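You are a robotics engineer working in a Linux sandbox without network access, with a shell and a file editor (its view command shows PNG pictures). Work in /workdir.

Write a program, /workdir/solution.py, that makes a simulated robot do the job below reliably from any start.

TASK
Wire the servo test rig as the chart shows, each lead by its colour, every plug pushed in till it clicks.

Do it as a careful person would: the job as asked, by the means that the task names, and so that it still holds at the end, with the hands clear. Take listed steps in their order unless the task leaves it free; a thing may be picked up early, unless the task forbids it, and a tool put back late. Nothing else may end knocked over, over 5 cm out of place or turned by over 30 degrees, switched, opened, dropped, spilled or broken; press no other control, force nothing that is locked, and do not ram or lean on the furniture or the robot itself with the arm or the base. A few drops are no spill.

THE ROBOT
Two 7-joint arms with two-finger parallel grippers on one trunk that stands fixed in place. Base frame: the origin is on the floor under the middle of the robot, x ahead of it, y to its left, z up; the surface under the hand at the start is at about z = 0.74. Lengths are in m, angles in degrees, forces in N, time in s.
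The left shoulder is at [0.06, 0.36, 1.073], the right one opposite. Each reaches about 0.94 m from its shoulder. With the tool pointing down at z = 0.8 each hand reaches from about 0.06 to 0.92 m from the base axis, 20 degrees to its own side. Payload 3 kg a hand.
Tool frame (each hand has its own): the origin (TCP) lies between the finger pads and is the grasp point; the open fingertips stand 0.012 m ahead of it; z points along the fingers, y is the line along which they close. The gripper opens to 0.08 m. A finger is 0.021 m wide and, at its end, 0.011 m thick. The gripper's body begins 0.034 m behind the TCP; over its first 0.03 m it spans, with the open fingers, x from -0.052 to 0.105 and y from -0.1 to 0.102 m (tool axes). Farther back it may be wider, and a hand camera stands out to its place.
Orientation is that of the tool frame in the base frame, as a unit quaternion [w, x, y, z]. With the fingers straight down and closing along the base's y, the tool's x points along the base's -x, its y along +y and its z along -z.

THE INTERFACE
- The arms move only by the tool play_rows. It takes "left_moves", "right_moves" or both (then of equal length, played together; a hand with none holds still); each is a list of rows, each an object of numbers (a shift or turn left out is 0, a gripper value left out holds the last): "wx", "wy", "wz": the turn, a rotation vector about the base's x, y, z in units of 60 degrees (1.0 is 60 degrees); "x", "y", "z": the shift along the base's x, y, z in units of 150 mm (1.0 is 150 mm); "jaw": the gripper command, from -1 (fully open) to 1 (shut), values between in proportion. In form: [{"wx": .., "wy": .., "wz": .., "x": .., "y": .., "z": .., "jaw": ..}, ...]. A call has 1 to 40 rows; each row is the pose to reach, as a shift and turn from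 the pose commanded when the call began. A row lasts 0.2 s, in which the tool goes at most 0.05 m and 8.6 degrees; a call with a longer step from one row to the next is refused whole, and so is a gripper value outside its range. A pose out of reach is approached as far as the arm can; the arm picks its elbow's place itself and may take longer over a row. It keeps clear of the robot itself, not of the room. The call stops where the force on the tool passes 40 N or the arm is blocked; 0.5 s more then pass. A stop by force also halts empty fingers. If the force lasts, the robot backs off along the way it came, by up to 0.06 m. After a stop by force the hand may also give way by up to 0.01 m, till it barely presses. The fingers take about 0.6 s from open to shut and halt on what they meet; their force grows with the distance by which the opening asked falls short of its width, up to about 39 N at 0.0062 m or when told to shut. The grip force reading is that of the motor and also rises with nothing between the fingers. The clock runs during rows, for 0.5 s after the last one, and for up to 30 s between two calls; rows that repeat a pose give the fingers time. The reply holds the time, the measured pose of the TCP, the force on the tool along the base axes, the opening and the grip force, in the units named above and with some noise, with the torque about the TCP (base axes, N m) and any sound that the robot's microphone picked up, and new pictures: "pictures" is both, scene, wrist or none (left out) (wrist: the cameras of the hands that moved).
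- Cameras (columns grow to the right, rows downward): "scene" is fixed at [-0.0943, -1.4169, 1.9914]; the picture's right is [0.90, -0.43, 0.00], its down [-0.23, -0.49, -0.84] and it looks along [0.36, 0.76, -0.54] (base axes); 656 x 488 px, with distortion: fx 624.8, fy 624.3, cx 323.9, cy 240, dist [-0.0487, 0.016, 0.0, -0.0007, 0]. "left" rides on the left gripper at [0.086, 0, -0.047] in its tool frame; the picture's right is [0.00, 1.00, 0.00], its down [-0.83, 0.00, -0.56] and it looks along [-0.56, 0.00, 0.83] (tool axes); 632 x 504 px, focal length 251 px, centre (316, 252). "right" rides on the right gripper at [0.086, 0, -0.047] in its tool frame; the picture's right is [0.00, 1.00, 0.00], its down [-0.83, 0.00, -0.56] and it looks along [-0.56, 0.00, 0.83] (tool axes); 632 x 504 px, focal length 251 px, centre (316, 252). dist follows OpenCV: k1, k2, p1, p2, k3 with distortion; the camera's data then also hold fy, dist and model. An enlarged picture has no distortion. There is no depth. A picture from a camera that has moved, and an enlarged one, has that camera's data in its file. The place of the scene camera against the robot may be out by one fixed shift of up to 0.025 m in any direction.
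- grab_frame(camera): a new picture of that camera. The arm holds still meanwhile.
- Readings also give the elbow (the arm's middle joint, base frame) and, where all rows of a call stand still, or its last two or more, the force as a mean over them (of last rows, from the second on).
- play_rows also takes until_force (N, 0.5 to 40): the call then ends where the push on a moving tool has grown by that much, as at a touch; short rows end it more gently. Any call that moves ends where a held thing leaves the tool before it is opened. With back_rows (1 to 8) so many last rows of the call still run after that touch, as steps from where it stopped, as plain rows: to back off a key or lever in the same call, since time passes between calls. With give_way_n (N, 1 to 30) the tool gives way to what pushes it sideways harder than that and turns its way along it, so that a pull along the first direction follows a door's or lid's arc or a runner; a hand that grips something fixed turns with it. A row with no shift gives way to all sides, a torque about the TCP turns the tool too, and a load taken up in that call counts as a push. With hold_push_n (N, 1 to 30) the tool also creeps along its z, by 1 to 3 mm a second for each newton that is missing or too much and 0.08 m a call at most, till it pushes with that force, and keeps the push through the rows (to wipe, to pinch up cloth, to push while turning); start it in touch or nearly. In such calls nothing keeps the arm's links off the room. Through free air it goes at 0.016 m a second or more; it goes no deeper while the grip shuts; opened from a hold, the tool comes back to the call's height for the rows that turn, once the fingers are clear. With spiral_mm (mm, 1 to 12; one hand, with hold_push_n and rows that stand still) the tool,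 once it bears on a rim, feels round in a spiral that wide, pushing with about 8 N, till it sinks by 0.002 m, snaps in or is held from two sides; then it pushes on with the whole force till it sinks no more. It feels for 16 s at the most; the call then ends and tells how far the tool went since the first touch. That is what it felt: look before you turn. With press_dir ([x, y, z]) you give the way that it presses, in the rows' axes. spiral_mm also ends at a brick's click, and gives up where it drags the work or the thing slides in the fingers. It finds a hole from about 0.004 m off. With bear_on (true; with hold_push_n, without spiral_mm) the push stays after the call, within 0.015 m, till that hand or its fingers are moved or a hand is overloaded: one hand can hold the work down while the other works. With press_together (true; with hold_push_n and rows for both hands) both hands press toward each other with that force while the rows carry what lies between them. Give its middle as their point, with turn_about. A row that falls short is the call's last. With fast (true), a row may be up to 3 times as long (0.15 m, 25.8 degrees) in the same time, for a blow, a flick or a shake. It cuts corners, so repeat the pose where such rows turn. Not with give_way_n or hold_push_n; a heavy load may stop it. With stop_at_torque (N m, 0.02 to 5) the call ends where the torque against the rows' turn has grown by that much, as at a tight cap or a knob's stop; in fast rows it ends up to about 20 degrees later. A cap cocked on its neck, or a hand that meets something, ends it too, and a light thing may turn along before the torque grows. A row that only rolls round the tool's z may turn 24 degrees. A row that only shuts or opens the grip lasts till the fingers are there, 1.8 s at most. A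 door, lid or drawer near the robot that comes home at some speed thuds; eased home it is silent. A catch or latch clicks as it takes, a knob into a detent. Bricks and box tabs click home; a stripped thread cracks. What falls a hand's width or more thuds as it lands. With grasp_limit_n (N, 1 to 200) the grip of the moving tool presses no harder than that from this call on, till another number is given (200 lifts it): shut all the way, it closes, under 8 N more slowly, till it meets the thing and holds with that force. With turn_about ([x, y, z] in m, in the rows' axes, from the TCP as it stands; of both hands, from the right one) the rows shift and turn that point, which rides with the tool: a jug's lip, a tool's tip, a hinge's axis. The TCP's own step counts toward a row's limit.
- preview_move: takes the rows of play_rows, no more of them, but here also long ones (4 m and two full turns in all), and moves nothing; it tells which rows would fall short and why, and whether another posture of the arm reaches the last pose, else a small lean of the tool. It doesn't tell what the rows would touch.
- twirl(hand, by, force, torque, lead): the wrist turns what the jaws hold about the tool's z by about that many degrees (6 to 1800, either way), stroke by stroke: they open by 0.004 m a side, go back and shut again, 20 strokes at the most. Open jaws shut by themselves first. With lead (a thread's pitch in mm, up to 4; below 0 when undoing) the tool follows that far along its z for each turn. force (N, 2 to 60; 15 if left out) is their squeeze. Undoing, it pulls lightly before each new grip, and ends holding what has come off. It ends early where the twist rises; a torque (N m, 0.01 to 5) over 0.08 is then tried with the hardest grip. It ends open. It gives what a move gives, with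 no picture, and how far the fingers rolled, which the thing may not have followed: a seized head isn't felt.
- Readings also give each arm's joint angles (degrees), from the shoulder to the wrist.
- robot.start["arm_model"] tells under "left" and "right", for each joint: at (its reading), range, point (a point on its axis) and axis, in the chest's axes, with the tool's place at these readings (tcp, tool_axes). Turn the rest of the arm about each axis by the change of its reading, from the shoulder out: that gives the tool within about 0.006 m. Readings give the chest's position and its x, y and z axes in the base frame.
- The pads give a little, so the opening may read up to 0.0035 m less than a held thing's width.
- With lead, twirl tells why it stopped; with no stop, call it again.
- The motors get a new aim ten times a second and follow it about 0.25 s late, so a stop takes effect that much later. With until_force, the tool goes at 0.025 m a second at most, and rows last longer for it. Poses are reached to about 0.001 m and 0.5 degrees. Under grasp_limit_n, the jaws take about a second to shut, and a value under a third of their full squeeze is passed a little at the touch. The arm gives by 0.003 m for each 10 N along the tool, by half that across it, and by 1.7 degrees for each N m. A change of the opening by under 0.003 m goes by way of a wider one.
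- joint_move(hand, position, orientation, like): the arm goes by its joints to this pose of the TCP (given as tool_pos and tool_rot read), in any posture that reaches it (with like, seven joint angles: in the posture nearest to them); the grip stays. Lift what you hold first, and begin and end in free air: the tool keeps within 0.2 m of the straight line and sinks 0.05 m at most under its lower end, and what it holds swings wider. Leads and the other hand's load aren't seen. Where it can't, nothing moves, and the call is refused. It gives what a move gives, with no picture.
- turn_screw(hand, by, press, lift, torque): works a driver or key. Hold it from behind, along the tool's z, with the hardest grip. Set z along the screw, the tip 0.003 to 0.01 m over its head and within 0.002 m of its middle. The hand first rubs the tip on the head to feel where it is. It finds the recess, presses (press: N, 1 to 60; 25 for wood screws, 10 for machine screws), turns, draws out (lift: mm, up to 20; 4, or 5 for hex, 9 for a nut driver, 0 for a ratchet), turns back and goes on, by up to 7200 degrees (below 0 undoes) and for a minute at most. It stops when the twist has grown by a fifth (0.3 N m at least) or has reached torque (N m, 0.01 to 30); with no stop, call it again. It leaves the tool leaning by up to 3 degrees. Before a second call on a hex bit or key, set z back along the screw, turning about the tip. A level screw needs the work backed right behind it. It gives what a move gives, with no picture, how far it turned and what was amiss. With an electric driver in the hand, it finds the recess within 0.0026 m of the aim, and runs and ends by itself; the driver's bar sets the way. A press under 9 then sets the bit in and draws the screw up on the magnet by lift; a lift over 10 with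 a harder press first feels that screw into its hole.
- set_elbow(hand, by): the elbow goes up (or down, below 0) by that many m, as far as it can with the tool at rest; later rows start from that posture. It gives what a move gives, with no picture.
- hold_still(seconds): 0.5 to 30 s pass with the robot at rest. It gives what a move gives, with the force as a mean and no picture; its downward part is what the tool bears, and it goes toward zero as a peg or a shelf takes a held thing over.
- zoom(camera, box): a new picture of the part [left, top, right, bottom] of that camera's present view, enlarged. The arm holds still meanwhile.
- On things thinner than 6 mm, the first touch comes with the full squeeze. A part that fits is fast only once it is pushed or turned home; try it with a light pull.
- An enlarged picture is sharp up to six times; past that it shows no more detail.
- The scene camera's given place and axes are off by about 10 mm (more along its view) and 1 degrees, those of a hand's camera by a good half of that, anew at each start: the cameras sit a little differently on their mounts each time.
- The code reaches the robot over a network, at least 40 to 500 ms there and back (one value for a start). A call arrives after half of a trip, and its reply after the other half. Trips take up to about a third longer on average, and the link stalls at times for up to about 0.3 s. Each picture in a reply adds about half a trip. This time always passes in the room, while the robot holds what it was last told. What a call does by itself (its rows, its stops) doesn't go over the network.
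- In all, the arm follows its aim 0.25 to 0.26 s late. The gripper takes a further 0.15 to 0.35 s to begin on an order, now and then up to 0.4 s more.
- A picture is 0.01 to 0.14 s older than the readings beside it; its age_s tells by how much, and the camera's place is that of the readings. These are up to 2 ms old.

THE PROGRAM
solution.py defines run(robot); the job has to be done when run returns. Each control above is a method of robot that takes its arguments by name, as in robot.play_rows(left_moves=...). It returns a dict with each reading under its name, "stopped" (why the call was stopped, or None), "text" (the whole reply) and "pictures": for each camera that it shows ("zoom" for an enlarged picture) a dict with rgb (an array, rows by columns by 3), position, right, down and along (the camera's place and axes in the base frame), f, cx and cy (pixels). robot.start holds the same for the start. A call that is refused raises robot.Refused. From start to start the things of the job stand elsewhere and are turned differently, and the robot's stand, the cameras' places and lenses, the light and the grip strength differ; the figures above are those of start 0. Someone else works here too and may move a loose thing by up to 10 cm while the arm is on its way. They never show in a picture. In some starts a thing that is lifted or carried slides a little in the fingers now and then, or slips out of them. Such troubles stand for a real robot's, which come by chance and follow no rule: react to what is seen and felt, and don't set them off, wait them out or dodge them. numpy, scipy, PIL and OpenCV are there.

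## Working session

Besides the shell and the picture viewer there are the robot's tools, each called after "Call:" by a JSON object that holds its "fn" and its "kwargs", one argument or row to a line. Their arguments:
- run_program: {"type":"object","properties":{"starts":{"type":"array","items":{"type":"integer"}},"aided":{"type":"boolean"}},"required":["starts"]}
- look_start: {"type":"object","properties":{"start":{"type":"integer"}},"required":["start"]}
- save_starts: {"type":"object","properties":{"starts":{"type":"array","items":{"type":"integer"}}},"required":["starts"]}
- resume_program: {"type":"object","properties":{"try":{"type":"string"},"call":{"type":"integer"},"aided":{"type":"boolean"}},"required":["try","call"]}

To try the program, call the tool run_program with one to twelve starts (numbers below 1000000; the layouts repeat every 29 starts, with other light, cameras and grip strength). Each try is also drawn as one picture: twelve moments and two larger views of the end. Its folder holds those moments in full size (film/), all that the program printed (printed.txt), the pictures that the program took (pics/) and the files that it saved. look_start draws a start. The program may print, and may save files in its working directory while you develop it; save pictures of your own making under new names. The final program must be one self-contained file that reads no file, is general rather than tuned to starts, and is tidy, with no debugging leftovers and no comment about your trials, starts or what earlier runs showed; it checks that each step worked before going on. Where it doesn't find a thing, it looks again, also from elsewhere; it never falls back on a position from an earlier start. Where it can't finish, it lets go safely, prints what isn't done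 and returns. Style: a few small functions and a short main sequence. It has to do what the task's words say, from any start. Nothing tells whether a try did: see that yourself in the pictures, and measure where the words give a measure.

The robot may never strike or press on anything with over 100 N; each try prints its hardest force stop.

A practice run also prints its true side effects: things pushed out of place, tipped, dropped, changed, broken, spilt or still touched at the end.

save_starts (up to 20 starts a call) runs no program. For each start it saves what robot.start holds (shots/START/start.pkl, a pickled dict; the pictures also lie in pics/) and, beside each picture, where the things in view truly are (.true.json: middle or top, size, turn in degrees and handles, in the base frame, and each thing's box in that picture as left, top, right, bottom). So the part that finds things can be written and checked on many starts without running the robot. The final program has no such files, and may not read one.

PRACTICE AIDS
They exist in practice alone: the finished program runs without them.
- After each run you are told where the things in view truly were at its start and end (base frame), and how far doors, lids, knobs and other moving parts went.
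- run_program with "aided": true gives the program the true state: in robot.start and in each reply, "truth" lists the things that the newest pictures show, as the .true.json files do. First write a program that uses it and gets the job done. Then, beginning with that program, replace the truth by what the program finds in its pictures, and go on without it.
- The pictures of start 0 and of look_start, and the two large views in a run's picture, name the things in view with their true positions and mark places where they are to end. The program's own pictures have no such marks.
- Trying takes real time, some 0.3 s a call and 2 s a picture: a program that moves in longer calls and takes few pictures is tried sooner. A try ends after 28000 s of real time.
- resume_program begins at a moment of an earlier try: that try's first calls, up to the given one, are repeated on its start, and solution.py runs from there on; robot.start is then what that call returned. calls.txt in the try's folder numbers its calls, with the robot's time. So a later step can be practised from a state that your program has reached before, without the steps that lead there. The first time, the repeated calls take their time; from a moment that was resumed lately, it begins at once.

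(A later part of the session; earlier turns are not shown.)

Call:
{"fn": "run_program", "kwargs": {
  "starts": [592,593,594,595,596,597,598,599,600,601,602,603]
}}

```text
start 592: the program ran to its end; ended at 575 s after 321 calls; force stops 0; side effects: none; picture: runs/026_start592/film.png
truly, at the start (base frame, m): yellow stop lead middle [0.588, 0.145, 0.743]; yellow stop plug middle [0.692, 0.141, 0.747], turned -104.0 degrees; yellow stop plug middle [0.677, 0.092, 0.747], turned -107.0 degrees; red power lead middle [0.519, 0.175, 0.744]; red power plug middle [0.624, 0.174, 0.747], turned -104.0 degrees; red power plug middle [0.606, 0.125, 0.748], turned -104.0 degrees; green bus lead middle [0.579, -0.091, 0.745]; green bus plug middle [0.68, -0.135, 0.747], turned -124.0 degrees; green bus plug middle [0.639, -0.169, 0.747], turned -125.0 degrees; white bus lead middle [0.584, -0.037, 0.744]; white bus plug middle [0.655, 0.034, 0.747], turned -62.0 degrees; white bus plug middle [0.688, -0.008, 0.747], turned -62.0 degrees; green trial ball middle [0.715, -0.395, 0.758], turned 90.0 degrees; red trial ball middle [0.715, -0.445, 0.758], turned 90.0 degrees
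truly, at the end (base frame, m): yellow stop lead middle [0.663, 0.198, 0.762]; yellow stop plug middle [0.753, 0.285, 0.782], turned -90.0 degrees; yellow stop plug middle [0.753, 0.113, 0.782], turned -90.0 degrees; red power lead middle [0.657, 0.129, 0.763]; red power plug middle [0.751, 0.195, 0.782], turned -90.0 degrees; red power plug middle [0.751, 0.065, 0.782], turned -90.0 degrees; green bus lead middle [0.665, -0.072, 0.763]; green bus plug middle [0.752, 0.017, 0.782], turned -90.0 degrees; green bus plug middle [0.753, -0.163, 0.782], turned -90.0 degrees; white bus lead middle [0.66, -0.129, 0.763]; white bus plug middle [0.753, -0.053, 0.782], turned -90.0 degrees; white bus plug middle [0.752, -0.206, 0.782], turned -90.0 degrees; orange jaw middle [0.567, -0.486, 0.748], turned 120.0 degrees; white jaw middle [0.628, -0.487, 0.748], turned 120.0 degrees; green trial ball middle [0.715, -0.395, 0.758], turned 90.0 degrees; red trial ball middle [0.715, -0.445, 0.758], turned 90.0 degrees

start 593: the program ran to its end; ended at 495 s after 308 calls; force stops 0; side effects: none; picture: runs/026_start593/film.png
truly, at the start (base frame, m): yellow stop lead middle [0.595, 0.069, 0.744]; yellow stop plug middle [0.698, 0.055, 0.747], turned -114.0 degrees; yellow stop plug middle [0.68, 0.006, 0.747], turned -112.0 degrees; red power lead middle [0.535, 0.118, 0.744]; red power plug middle [0.617, 0.182, 0.747], turned -67.0 degrees; red power plug middle [0.636, 0.133, 0.748], turned -64.0 degrees; green bus lead middle [0.483, -0.139, 0.743]; green bus plug middle [0.587, -0.129, 0.747], turned -99.0 degrees; green bus plug middle [0.579, -0.18, 0.747], turned -99.0 degrees; white bus lead middle [0.612, -0.11, 0.743]; white bus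 plug middle [0.699, -0.091, 0.747], turned -71.0 degrees; white bus plug middle [0.716, -0.14, 0.747], turned -71.0 degrees
truly, at the end (base frame, m): yellow stop lead middle [0.664, 0.148, 0.762]; yellow stop plug middle [0.753, 0.235, 0.782], turned -90.0 degrees; yellow stop plug middle [0.753, 0.063, 0.782], turned -90.0 degrees; red power lead middle [0.658, 0.077, 0.762]; red power plug middle [0.751, 0.145, 0.782], turned -89.0 degrees; red power plug middle [0.751, 0.015, 0.782], turned -89.0 degrees; green bus lead middle [0.663, -0.122, 0.765]; green bus plug middle [0.752, -0.033, 0.782], turned -90.0 degrees; green bus plug middle [0.752, -0.213, 0.782], turned -90.0 degrees; white bus lead middle [0.665, -0.165, 0.764]; white bus plug middle [0.752, -0.103, 0.782], turned -90.0 degrees; white bus plug middle [0.752, -0.257, 0.782], turned -90.0 degrees; orange jaw middle [0.566, -0.536, 0.748], turned 120.0 degrees; green trial ball middle [0.715, -0.445, 0.758], turned 90.0 degrees; white jaw middle [0.628, -0.537, 0.748], turned 120.0 degrees; red trial ball middle [0.715, -0.495, 0.758], turned 90.0 degrees

start 594: the program ran to its end; ended at 548 s after 307 calls; force stops 0; side effects: none; picture: runs/026_start594/film.png
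truly, at the start (base frame, m): yellow stop lead middle [0.56, 0.163, 0.743]; yellow stop plug middle [0.665, 0.159, 0.747], turned -107.0 degrees; yellow stop plug middle [0.65, 0.109, 0.747], turned -107.0 degrees; red power lead middle [0.546, 0.242, 0.743]; red power plug middle [0.638, 0.287, 0.747], turned -79.0 degrees; red power plug middle [0.648, 0.236, 0.747], turned -79.0 degrees; green bus lead middle [0.595, -0.131, 0.743]; green bus plug middle [0.697, -0.154, 0.747], turned -117.0 degrees; green bus plug middle [0.673, -0.201, 0.747], turned -117.0 degrees; white bus lead middle [0.598, -0.029, 0.743]; white bus plug middle [0.679, 0.037, 0.747], turned -65.0 degrees; white bus plug middle [0.701, -0.01, 0.747], turned -65.0 degrees; green trial ball middle [0.715, -0.395, 0.758], turned 90.0 degrees; orange jaw middle [0.567, -0.486, 0.748], turned 120.0 degrees; red trial ball middle [0.715, -0.445, 0.758], turned 90.0 degrees
truly, at the end (base frame, m): yellow stop lead middle [0.664, 0.201, 0.762]; yellow stop plug middle [0.753, 0.285, 0.782], turned -90.0 degrees; yellow stop plug middle [0.753, 0.113, 0.782], turned -90.0 degrees; red power lead middle [0.657, 0.129, 0.763]; red power plug middle [0.751, 0.195, 0.782], turned -90.0 degrees; red power plug middle [0.751, 0.065, 0.782], turned -90.0 degrees; green bus lead middle [0.663, -0.072, 0.766]; green bus plug middle [0.752, 0.017, 0.782], turned -90.0 degrees; green bus plug middle [0.753, -0.163, 0.782], turned -90.0 degrees; white bus lead middle [0.66, -0.129, 0.763]; white bus plug middle [0.752, -0.053, 0.782], turned -90.0 degrees; white bus plug middle [0.753, -0.207, 0.782], turned -90.0 degrees; orange jaw middle [0.567, -0.486, 0.748], turned 120.0 degrees; white jaw middle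 [0.628, -0.487, 0.748], turned 120.0 degrees; green trial ball middle [0.715, -0.395, 0.758], turned 90.0 degrees; red trial ball middle [0.715, -0.445, 0.758], turned 90.0 degrees

start 595: the program ran to its end; ended at 507 s after 312 calls; force stops 0; side effects: none; picture: runs/026_start595/film.png
truly, at the start (base frame, m): yellow stop lead middle [0.567, 0.142, 0.745]; yellow stop plug middle [0.667, 0.177, 0.747], turned -85.0 degrees; yellow stop plug middle [0.668, 0.122, 0.748], turned -85.0 degrees; red power lead middle [0.522, 0.244, 0.743]; red power plug middle [0.61, 0.299, 0.747], turned -73.0 degrees; red power plug middle [0.625, 0.249, 0.747], turned -73.0 degrees; green bus lead middle [0.574, -0.105, 0.743]; green bus plug middle [0.664, -0.051, 0.747], turned -73.0 degrees; green bus plug middle [0.679, -0.101, 0.747], turned -73.0 degrees; white bus lead middle [0.61, 0.089, 0.743]; white bus plug middle [0.714, 0.076, 0.747], turned -112.0 degrees; white bus plug middle [0.695, 0.028, 0.747], turned -112.0 degrees; green trial ball middle [0.715, -0.345, 0.758], turned 90.0 degrees; red trial ball middle [0.715, -0.395, 0.758], turned 90.0 degrees
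truly, at the end (base frame, m): yellow stop lead middle [0.663, 0.248, 0.762]; yellow stop plug middle [0.753, 0.335, 0.782], turned -90.0 degrees; yellow stop plug middle [0.753, 0.163, 0.782], turned -90.0 degrees; red power lead middle [0.657, 0.179, 0.763]; red power plug middle [0.751, 0.245, 0.782], turned -90.0 degrees; red power plug middle [0.751, 0.115, 0.782], turned -90.0 degrees; green bus lead middle [0.663, -0.023, 0.765]; green bus plug middle [0.752, 0.067, 0.782], turned -90.0 degrees; green bus plug middle [0.753, -0.113, 0.782], turned -90.0 degrees; white bus lead middle [0.66, -0.079, 0.763]; white bus plug middle [0.752, -0.003, 0.782], turned -90.0 degrees; white bus plug middle [0.752, -0.157, 0.782], turned -90.0 degrees; orange jaw middle [0.567, -0.436, 0.748], turned 120.0 degrees; white jaw middle [0.628, -0.437, 0.748], turned 120.0 degrees; green trial ball middle [0.715, -0.345, 0.758], turned 90.0 degrees; red trial ball middle [0.715, -0.395, 0.758], turned 90.0 degrees

start 596: the program ran to its end; ended at 519 s after 305 calls; force stops 0; side effects: none; picture: runs/026_start596/film.png
truly, at the start (base frame, m): yellow stop lead middle [0.557, 0.117, 0.746]; yellow stop plug middle [0.66, 0.102, 0.747], turned -115.0 degrees; yellow stop plug middle [0.64, 0.054, 0.747], turned -111.0 degrees; red power lead middle [0.532, 0.172, 0.743]; red power plug middle [0.598, 0.251, 0.747], turned -54.0 degrees; red power plug middle [0.628, 0.209, 0.747], turned -54.0 degrees; green bus lead middle [0.524, -0.064, 0.743]; green bus plug middle [0.627, -0.076, 0.747], turned -111.0 degrees; green bus plug middle [0.609, -0.125, 0.747], turned -111.0 degrees; white bus lead middle [0.611, 0.011, 0.743]; white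 bus plug middle [0.715, 0.024, 0.747], turned -97.0 degrees; white bus plug middle [0.709, -0.027, 0.747], turned -97.0 degrees; green trial ball middle [0.715, -0.395, 0.758], turned 90.0 degrees; red trial ball middle [0.715, -0.445, 0.758], turned 90.0 degrees; white jaw middle [0.628, -0.487, 0.748], turned 120.0 degrees; yellow trial ball middle [0.715, -0.495, 0.758], turned 90.0 degrees
truly, at the end (base frame, m): yellow stop lead middle [0.664, 0.198, 0.762]; yellow stop plug middle [0.753, 0.285, 0.782], turned -90.0 degrees; yellow stop plug middle [0.753, 0.113, 0.782], turned -90.0 degrees; red power lead middle [0.657, 0.129, 0.762]; red power plug middle [0.751, 0.195, 0.782], turned -90.0 degrees; red power plug middle [0.751, 0.065, 0.782], turned -90.0 degrees; green bus lead middle [0.663, -0.072, 0.766]; green bus plug middle [0.752, 0.017, 0.782], turned -90.0 degrees; green bus plug middle [0.753, -0.163, 0.782], turned -90.0 degrees; white bus lead middle [0.66, -0.129, 0.763]; white bus plug middle [0.752, -0.053, 0.782], turned -90.0 degrees; white bus plug middle [0.753, -0.206, 0.782], turned -90.0 degrees; orange jaw middle [0.567, -0.486, 0.748], turned 120.0 degrees; white jaw middle [0.628, -0.487, 0.748], turned 120.0 degrees; green trial ball middle [0.715, -0.395, 0.758], turned 90.0 degrees; red trial ball middle [0.715, -0.445, 0.758], turned 90.0 degrees

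start 597: the program ran to its end; ended at 566 s after 298 calls; force stops 0; side effects: none; picture: runs/026_start597/film.png
truly, at the start (base frame, m): yellow stop lead middle [0.564, 0.032, 0.743]; yellow stop plug middle [0.659, 0.077, 0.747], turned -79.0 degrees; yellow stop plug middle [0.668, 0.026, 0.747], turned -79.0 degrees; red power lead middle [0.526, 0.21, 0.743]; red power plug middle [0.629, 0.21, 0.747], turned -105.0 degrees; red power plug middle [0.615, 0.16, 0.747], turned -105.0 degrees; green bus lead middle [0.588, -0.139, 0.743]; green bus plug middle [0.686, -0.17, 0.747], turned -120.0 degrees; green bus plug middle [0.662, -0.214, 0.747], turned -122.0 degrees; white bus lead middle [0.614, -0.077, 0.745]; white bus plug middle [0.712, -0.046, 0.747], turned -86.0 degrees; white bus plug middle [0.719, -0.097, 0.747], turned -90.0 degrees; green trial ball middle [0.715, -0.445, 0.758], turned 90.0 degrees; red trial ball middle [0.715, -0.495, 0.758], turned 90.0 degrees; orange jaw middle [0.566, -0.536, 0.748], turned 120.0 degrees; white jaw middle [0.628, -0.537, 0.748], turned 120.0 degrees
truly, at the end (base frame, m): yellow stop lead middle [0.663, 0.148, 0.762]; yellow stop plug middle [0.753, 0.235, 0.782], turned -90.0 degrees; yellow stop plug middle [0.753, 0.063, 0.782], turned -90.0 degrees; red power lead middle [0.657, 0.079, 0.763]; red power plug middle [0.751, 0.145, 0.782], turned -89.0 degrees; red power plug middle [0.751, 0.015, 0.782], turned -90.0 degrees; green bus lead middle [0.663, -0.122, 0.766]; green bus plug middle [0.752, -0.033, 0.782], turned -90.0 degrees; green bus plug middle [0.753, -0.213, 0.782], turned -90.0 degrees; white bus lead middle [0.66, -0.18, 0.763]; white bus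 plug middle [0.753, -0.103, 0.782], turned -90.0 degrees; white bus plug middle [0.752, -0.257, 0.782], turned -90.0 degrees; orange jaw middle [0.566, -0.536, 0.748], turned 120.0 degrees; green trial ball middle [0.715, -0.445, 0.758], turned 90.0 degrees; white jaw middle [0.628, -0.537, 0.748], turned 120.0 degrees; red trial ball middle [0.715, -0.495, 0.758], turned 90.0 degrees

start 598: the program ran to its end; ended at 545 s after 301 calls; force stops 0; side effects: none; picture: runs/026_start598/film.png
truly, at the start (base frame, m): yellow stop lead middle [0.599, 0.095, 0.743]; yellow stop plug middle [0.681, 0.16, 0.747], turned -66.0 degrees; yellow stop plug middle [0.702, 0.112, 0.747], turned -66.0 degrees; red power lead middle [0.579, 0.314, 0.743]; red power plug middle [0.681, 0.298, 0.747], turned -114.0 degrees; red power plug middle [0.66, 0.25, 0.747], turned -114.0 degrees; green bus lead middle [0.569, -0.163, 0.743]; green bus plug middle [0.661, -0.113, 0.747], turned -76.0 degrees; green bus plug middle [0.674, -0.163, 0.747], turned -75.0 degrees; white bus lead middle [0.588, 0.008, 0.743]; white bus plug middle [0.692, 0.0, 0.747], turned -108.0 degrees; white bus plug middle [0.676, -0.049, 0.747], turned -108.0 degrees; green trial ball middle [0.715, -0.395, 0.758], turned 90.0 degrees
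truly, at the end (base frame, m): yellow stop lead middle [0.663, 0.198, 0.762]; yellow stop plug middle [0.753, 0.285, 0.782], turned -90.0 degrees; yellow stop plug middle [0.753, 0.113, 0.782], turned -90.0 degrees; red power lead middle [0.658, 0.13, 0.763]; red power plug middle [0.751, 0.195, 0.782], turned -90.0 degrees; red power plug middle [0.751, 0.065, 0.782], turned -90.0 degrees; green bus lead middle [0.663, -0.073, 0.765]; green bus plug middle [0.752, 0.017, 0.782], turned -90.0 degrees; green bus plug middle [0.753, -0.163, 0.782], turned -90.0 degrees; white bus lead middle [0.66, -0.129, 0.762]; white bus plug middle [0.753, -0.053, 0.782], turned -90.0 degrees; white bus plug middle [0.753, -0.207, 0.782], turned -90.0 degrees; orange jaw middle [0.567, -0.486, 0.748], turned 120.0 degrees; white jaw middle [0.628, -0.487, 0.748], turned 120.0 degrees; green trial ball middle [0.715, -0.395, 0.758], turned 90.0 degrees; red trial ball middle [0.715, -0.445, 0.758], turned 90.0 degrees

start 599: the program ran to its end; ended at 623 s after 307 calls; force stops 0; side effects: none; picture: runs/026_start599/film.png
truly, at the start (base frame, m): yellow stop lead middle [0.568, 0.24, 0.743]; yellow stop plug middle [0.673, 0.233, 0.747], turned -108.0 degrees; yellow stop plug middle [0.656, 0.183, 0.747], turned -108.0 degrees; red power lead middle [0.567, 0.369, 0.743]; red power plug middle [0.669, 0.363, 0.747], turned -108.0 degrees; red power plug middle [0.653, 0.313, 0.747], turned -108.0 degrees; green bus lead middle [0.581, -0.1, 0.743]; green bus plug middle [0.668, -0.042, 0.747], turned -71.0 degrees; green bus plug middle [0.686, -0.091, 0.747], turned -71.0 degrees; white bus lead middle [0.574, 0.082, 0.743]; white bus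 plug middle [0.677, 0.1, 0.747], turned -94.0 degrees; white bus plug middle [0.673, 0.048, 0.747], turned -94.0 degrees; green trial ball middle [0.715, -0.295, 0.758], turned 90.0 degrees; red trial ball middle [0.715, -0.345, 0.758], turned 90.0 degrees; white jaw middle [0.628, -0.387, 0.748], turned 120.0 degrees; orange jaw middle [0.567, -0.386, 0.748], turned 120.0 degrees
truly, at the end (base frame, m): yellow stop lead middle [0.664, 0.298, 0.762]; yellow stop plug middle [0.753, 0.385, 0.782], turned -90.0 degrees; yellow stop plug middle [0.753, 0.213, 0.782], turned -90.0 degrees; red power lead middle [0.657, 0.231, 0.763]; red power plug middle [0.751, 0.295, 0.782], turned -90.0 degrees; red power plug middle [0.751, 0.165, 0.782], turned -90.0 degrees; green bus lead middle [0.663, 0.028, 0.764]; green bus plug middle [0.752, 0.117, 0.782], turned -90.0 degrees; green bus plug middle [0.752, -0.063, 0.781], turned -90.0 degrees; white bus lead middle [0.66, -0.03, 0.763]; white bus plug middle [0.752, 0.047, 0.782], turned -90.0 degrees; white bus plug middle [0.752, -0.107, 0.782], turned -89.0 degrees; orange jaw middle [0.567, -0.386, 0.748], turned 120.0 degrees; white jaw middle [0.628, -0.387, 0.748], turned 120.0 degrees; red trial ball middle [0.715, -0.345, 0.758], turned 90.0 degrees; yellow trial ball middle [0.715, -0.395, 0.758], turned 90.0 degrees

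start 600: the program ran to its end; ended at 567 s after 303 calls; force stops 0; side effects: none; picture: runs/026_start600/film.png
truly, at the start (base frame, m): yellow stop lead middle [0.578, 0.111, 0.743]; yellow stop plug middle [0.683, 0.128, 0.747], turned -91.0 degrees; yellow stop plug middle [0.676, 0.089, 0.747], turned -90.0 degrees; red power lead middle [0.618, 0.258, 0.743]; red power plug middle [0.714, 0.294, 0.747], turned -84.0 degrees; red power plug middle [0.72, 0.242, 0.747], turned -84.0 degrees; green bus lead middle [0.503, -0.087, 0.743]; green bus plug middle [0.607, -0.095, 0.747], turned -109.0 degrees; green bus plug middle [0.59, -0.144, 0.747], turned -109.0 degrees; white bus lead middle [0.604, 0.03, 0.743]; white bus plug middle [0.708, 0.007, 0.747], turned -114.0 degrees; white bus plug middle [0.681, -0.037, 0.747], turned -117.0 degrees; green trial ball middle [0.715, -0.395, 0.758], turned 90.0 degrees; red trial ball middle [0.715, -0.445, 0.758], turned 90.0 degrees; white jaw middle [0.628, -0.487, 0.748], turned 120.0 degrees; yellow trial ball middle [0.715, -0.495, 0.758], turned 90.0 degrees
truly, at the end (base frame, m): yellow stop lead middle [0.664, 0.198, 0.762]; yellow stop plug middle [0.753, 0.285, 0.782], turned -90.0 degrees; yellow stop plug middle [0.753, 0.113, 0.782], turned -90.0 degrees; red power lead middle [0.657, 0.13, 0.763]; red power plug middle [0.751, 0.195, 0.782], turned -90.0 degrees; red power plug middle [0.751, 0.065, 0.782], turned -90.0 degrees; green bus lead middle [0.663, -0.072, 0.766]; green bus plug middle [0.752, 0.017, 0.782], turned -90.0 degrees; green bus plug middle [0.753, -0.162, 0.782], turned -90.0 degrees; white bus lead middle [0.66, -0.129, 0.763]; white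 bus plug middle [0.752, -0.053, 0.782], turned -90.0 degrees; white bus plug middle [0.752, -0.206, 0.782], turned -90.0 degrees; orange jaw middle [0.567, -0.486, 0.748], turned 120.0 degrees; white jaw middle [0.628, -0.487, 0.748], turned 120.0 degrees; green trial ball middle [0.715, -0.395, 0.758], turned 90.0 degrees; red trial ball middle [0.715, -0.445, 0.758], turned 90.0 degrees

start 601: the program ran to its end; ended at 601 s after 314 calls; force stops 0; side effects: none; picture: runs/026_start601/film.png
truly, at the start (base frame, m): yellow stop lead middle [0.578, 0.163, 0.743]; yellow stop plug middle [0.681, 0.149, 0.747], turned -112.0 degrees; yellow stop plug middle [0.662, 0.101, 0.747], turned -112.0 degrees; red power lead middle [0.573, 0.302, 0.743]; red power plug middle [0.675, 0.284, 0.747], turned -115.0 degrees; red power plug middle [0.653, 0.237, 0.747], turned -115.0 degrees; green bus lead middle [0.545, -0.062, 0.743]; green bus plug middle [0.649, -0.077, 0.747], turned -112.0 degrees; green bus plug middle [0.629, -0.125, 0.747], turned -112.0 degrees; white bus lead middle [0.62, 0.022, 0.743]; white bus plug middle [0.722, 0.046, 0.747], turned -91.0 degrees; white bus plug middle [0.721, -0.006, 0.747], turned -91.0 degrees; green trial ball middle [0.715, -0.345, 0.758], turned 90.0 degrees; red trial ball middle [0.715, -0.395, 0.758], turned 90.0 degrees; yellow trial ball middle [0.715, -0.445, 0.758], turned 90.0 degrees; white jaw middle [0.628, -0.437, 0.748], turned 120.0 degrees
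truly, at the end (base frame, m): yellow stop lead middle [0.664, 0.248, 0.762]; yellow stop plug middle [0.753, 0.335, 0.782], turned -90.0 degrees; yellow stop plug middle [0.753, 0.163, 0.782], turned -90.0 degrees; red power lead middle [0.657, 0.182, 0.762]; red power plug middle [0.751, 0.245, 0.782], turned -90.0 degrees; red power plug middle [0.75, 0.116, 0.782], turned -92.0 degrees; green bus lead middle [0.663, -0.022, 0.766]; green bus plug middle [0.752, 0.067, 0.782], turned -90.0 degrees; green bus plug middle [0.753, -0.113, 0.782], turned -90.0 degrees; white bus lead middle [0.66, -0.079, 0.763]; white bus plug middle [0.753, -0.003, 0.782], turned -90.0 degrees; white bus plug middle [0.753, -0.157, 0.782], turned -90.0 degrees; orange jaw middle [0.567, -0.436, 0.748], turned 120.0 degrees; white jaw middle [0.628, -0.437, 0.748], turned 120.0 degrees; green trial ball middle [0.715, -0.345, 0.758], turned 90.0 degrees; red trial ball middle [0.715, -0.395, 0.758], turned 90.0 degrees

start 602: the program ran to its end; ended at 645 s after 308 calls; force stops 0; side effects: none; picture: runs/026_start602/film.png
truly, at the start (base frame, m): yellow stop lead middle [0.596, 0.187, 0.743]; yellow stop plug middle [0.703, 0.18, 0.747], turned -104.0 degrees; yellow stop plug middle [0.683, 0.134, 0.747], turned -109.0 degrees; red power lead middle [0.599, 0.273, 0.743]; red power plug middle [0.688, 0.325, 0.747], turned -74.0 degrees; red power plug middle [0.701, 0.275, 0.747], turned -75.0 degrees; green bus lead middle [0.611, -0.171, 0.743]; green bus plug middle [0.7, -0.117, 0.747], turned -73.0 degrees; green bus plug middle [0.716, -0.167, 0.747], turned -73.0 degrees; white bus lead middle [0.556, 0.076, 0.743]; white bus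 plug middle [0.656, 0.047, 0.747], turned -120.0 degrees; white bus plug middle [0.63, 0.002, 0.747], turned -120.0 degrees; green trial ball middle [0.715, -0.395, 0.758], turned 90.0 degrees; orange jaw middle [0.566, -0.486, 0.748], turned 120.0 degrees; red trial ball middle [0.715, -0.445, 0.758], turned 90.0 degrees; white jaw middle [0.628, -0.487, 0.748], turned 120.0 degrees
truly, at the end (base frame, m): yellow stop lead middle [0.664, 0.198, 0.762]; yellow stop plug middle [0.753, 0.285, 0.782], turned -90.0 degrees; yellow stop plug middle [0.753, 0.113, 0.782], turned -90.0 degrees; red power lead middle [0.657, 0.129, 0.763]; red power plug middle [0.751, 0.195, 0.782], turned -89.0 degrees; red power plug middle [0.751, 0.065, 0.782], turned -90.0 degrees; green bus lead middle [0.663, -0.073, 0.765]; green bus plug middle [0.753, 0.017, 0.782], turned -90.0 degrees; green bus plug middle [0.753, -0.163, 0.782], turned -90.0 degrees; white bus lead middle [0.66, -0.13, 0.763]; white bus plug middle [0.752, -0.053, 0.782], turned -90.0 degrees; white bus plug middle [0.752, -0.207, 0.782], turned -90.0 degrees; orange jaw middle [0.566, -0.486, 0.748], turned 120.0 degrees; white jaw middle [0.628, -0.487, 0.748], turned 120.0 degrees; green trial ball middle [0.715, -0.395, 0.758], turned 90.0 degrees; red trial ball middle [0.715, -0.445, 0.758], turned 90.0 degrees

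start 603: the program ran to its end; ended at 530 s after 303 calls; force stops 0; side effects: none; picture: runs/026_start603/film.png
truly, at the start (base frame, m): yellow stop lead middle [0.541, 0.137, 0.743]; yellow stop plug middle [0.644, 0.158, 0.747], turned -93.0 degrees; yellow stop plug middle [0.641, 0.106, 0.747], turned -93.0 degrees; red power lead middle [0.555, 0.355, 0.743]; red power plug middle [0.656, 0.338, 0.747], turned -115.0 degrees; red power plug middle [0.634, 0.29, 0.747], turned -115.0 degrees; green bus lead middle [0.601, -0.188, 0.743]; green bus plug middle [0.677, -0.116, 0.747], turned -60.0 degrees; green bus plug middle [0.702, -0.161, 0.747], turned -60.0 degrees; white bus lead middle [0.589, 0.044, 0.743]; white bus plug middle [0.692, 0.062, 0.747], turned -94.0 degrees; white bus plug middle [0.688, 0.01, 0.747], turned -94.0 degrees; green trial ball middle [0.715, -0.345, 0.758], turned 90.0 degrees; red trial ball middle [0.715, -0.395, 0.758], turned 90.0 degrees; white jaw middle [0.628, -0.437, 0.748], turned 120.0 degrees; yellow trial ball middle [0.715, -0.445, 0.758], turned 90.0 degrees
truly, at the end (base frame, m): yellow stop lead middle [0.664, 0.248, 0.762]; yellow stop plug middle [0.753, 0.335, 0.782], turned -90.0 degrees; yellow stop plug middle [0.753, 0.163, 0.782], turned -90.0 degrees; red power lead middle [0.657, 0.18, 0.762]; red power plug middle [0.751, 0.245, 0.782], turned -90.0 degrees; red power plug middle [0.751, 0.115, 0.782], turned -90.0 degrees; green bus lead middle [0.663, -0.023, 0.766]; green bus plug middle [0.752, 0.067, 0.782], turned -90.0 degrees; green bus plug middle [0.753, -0.113, 0.782], turned -90.0 degrees; white bus lead middle [0.66, -0.079, 0.763]; white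 bus plug middle [0.752, -0.003, 0.782], turned -90.0 degrees; white bus plug middle [0.753, -0.156, 0.782], turned -90.0 degrees; orange jaw middle [0.567, -0.436, 0.748], turned 120.0 degrees; white jaw middle [0.628, -0.437, 0.748], turned 120.0 degrees; green trial ball middle [0.715, -0.345, 0.758], turned 90.0 degrees; red trial ball middle [0.715, -0.395, 0.758], turned 90.0 degrees
```

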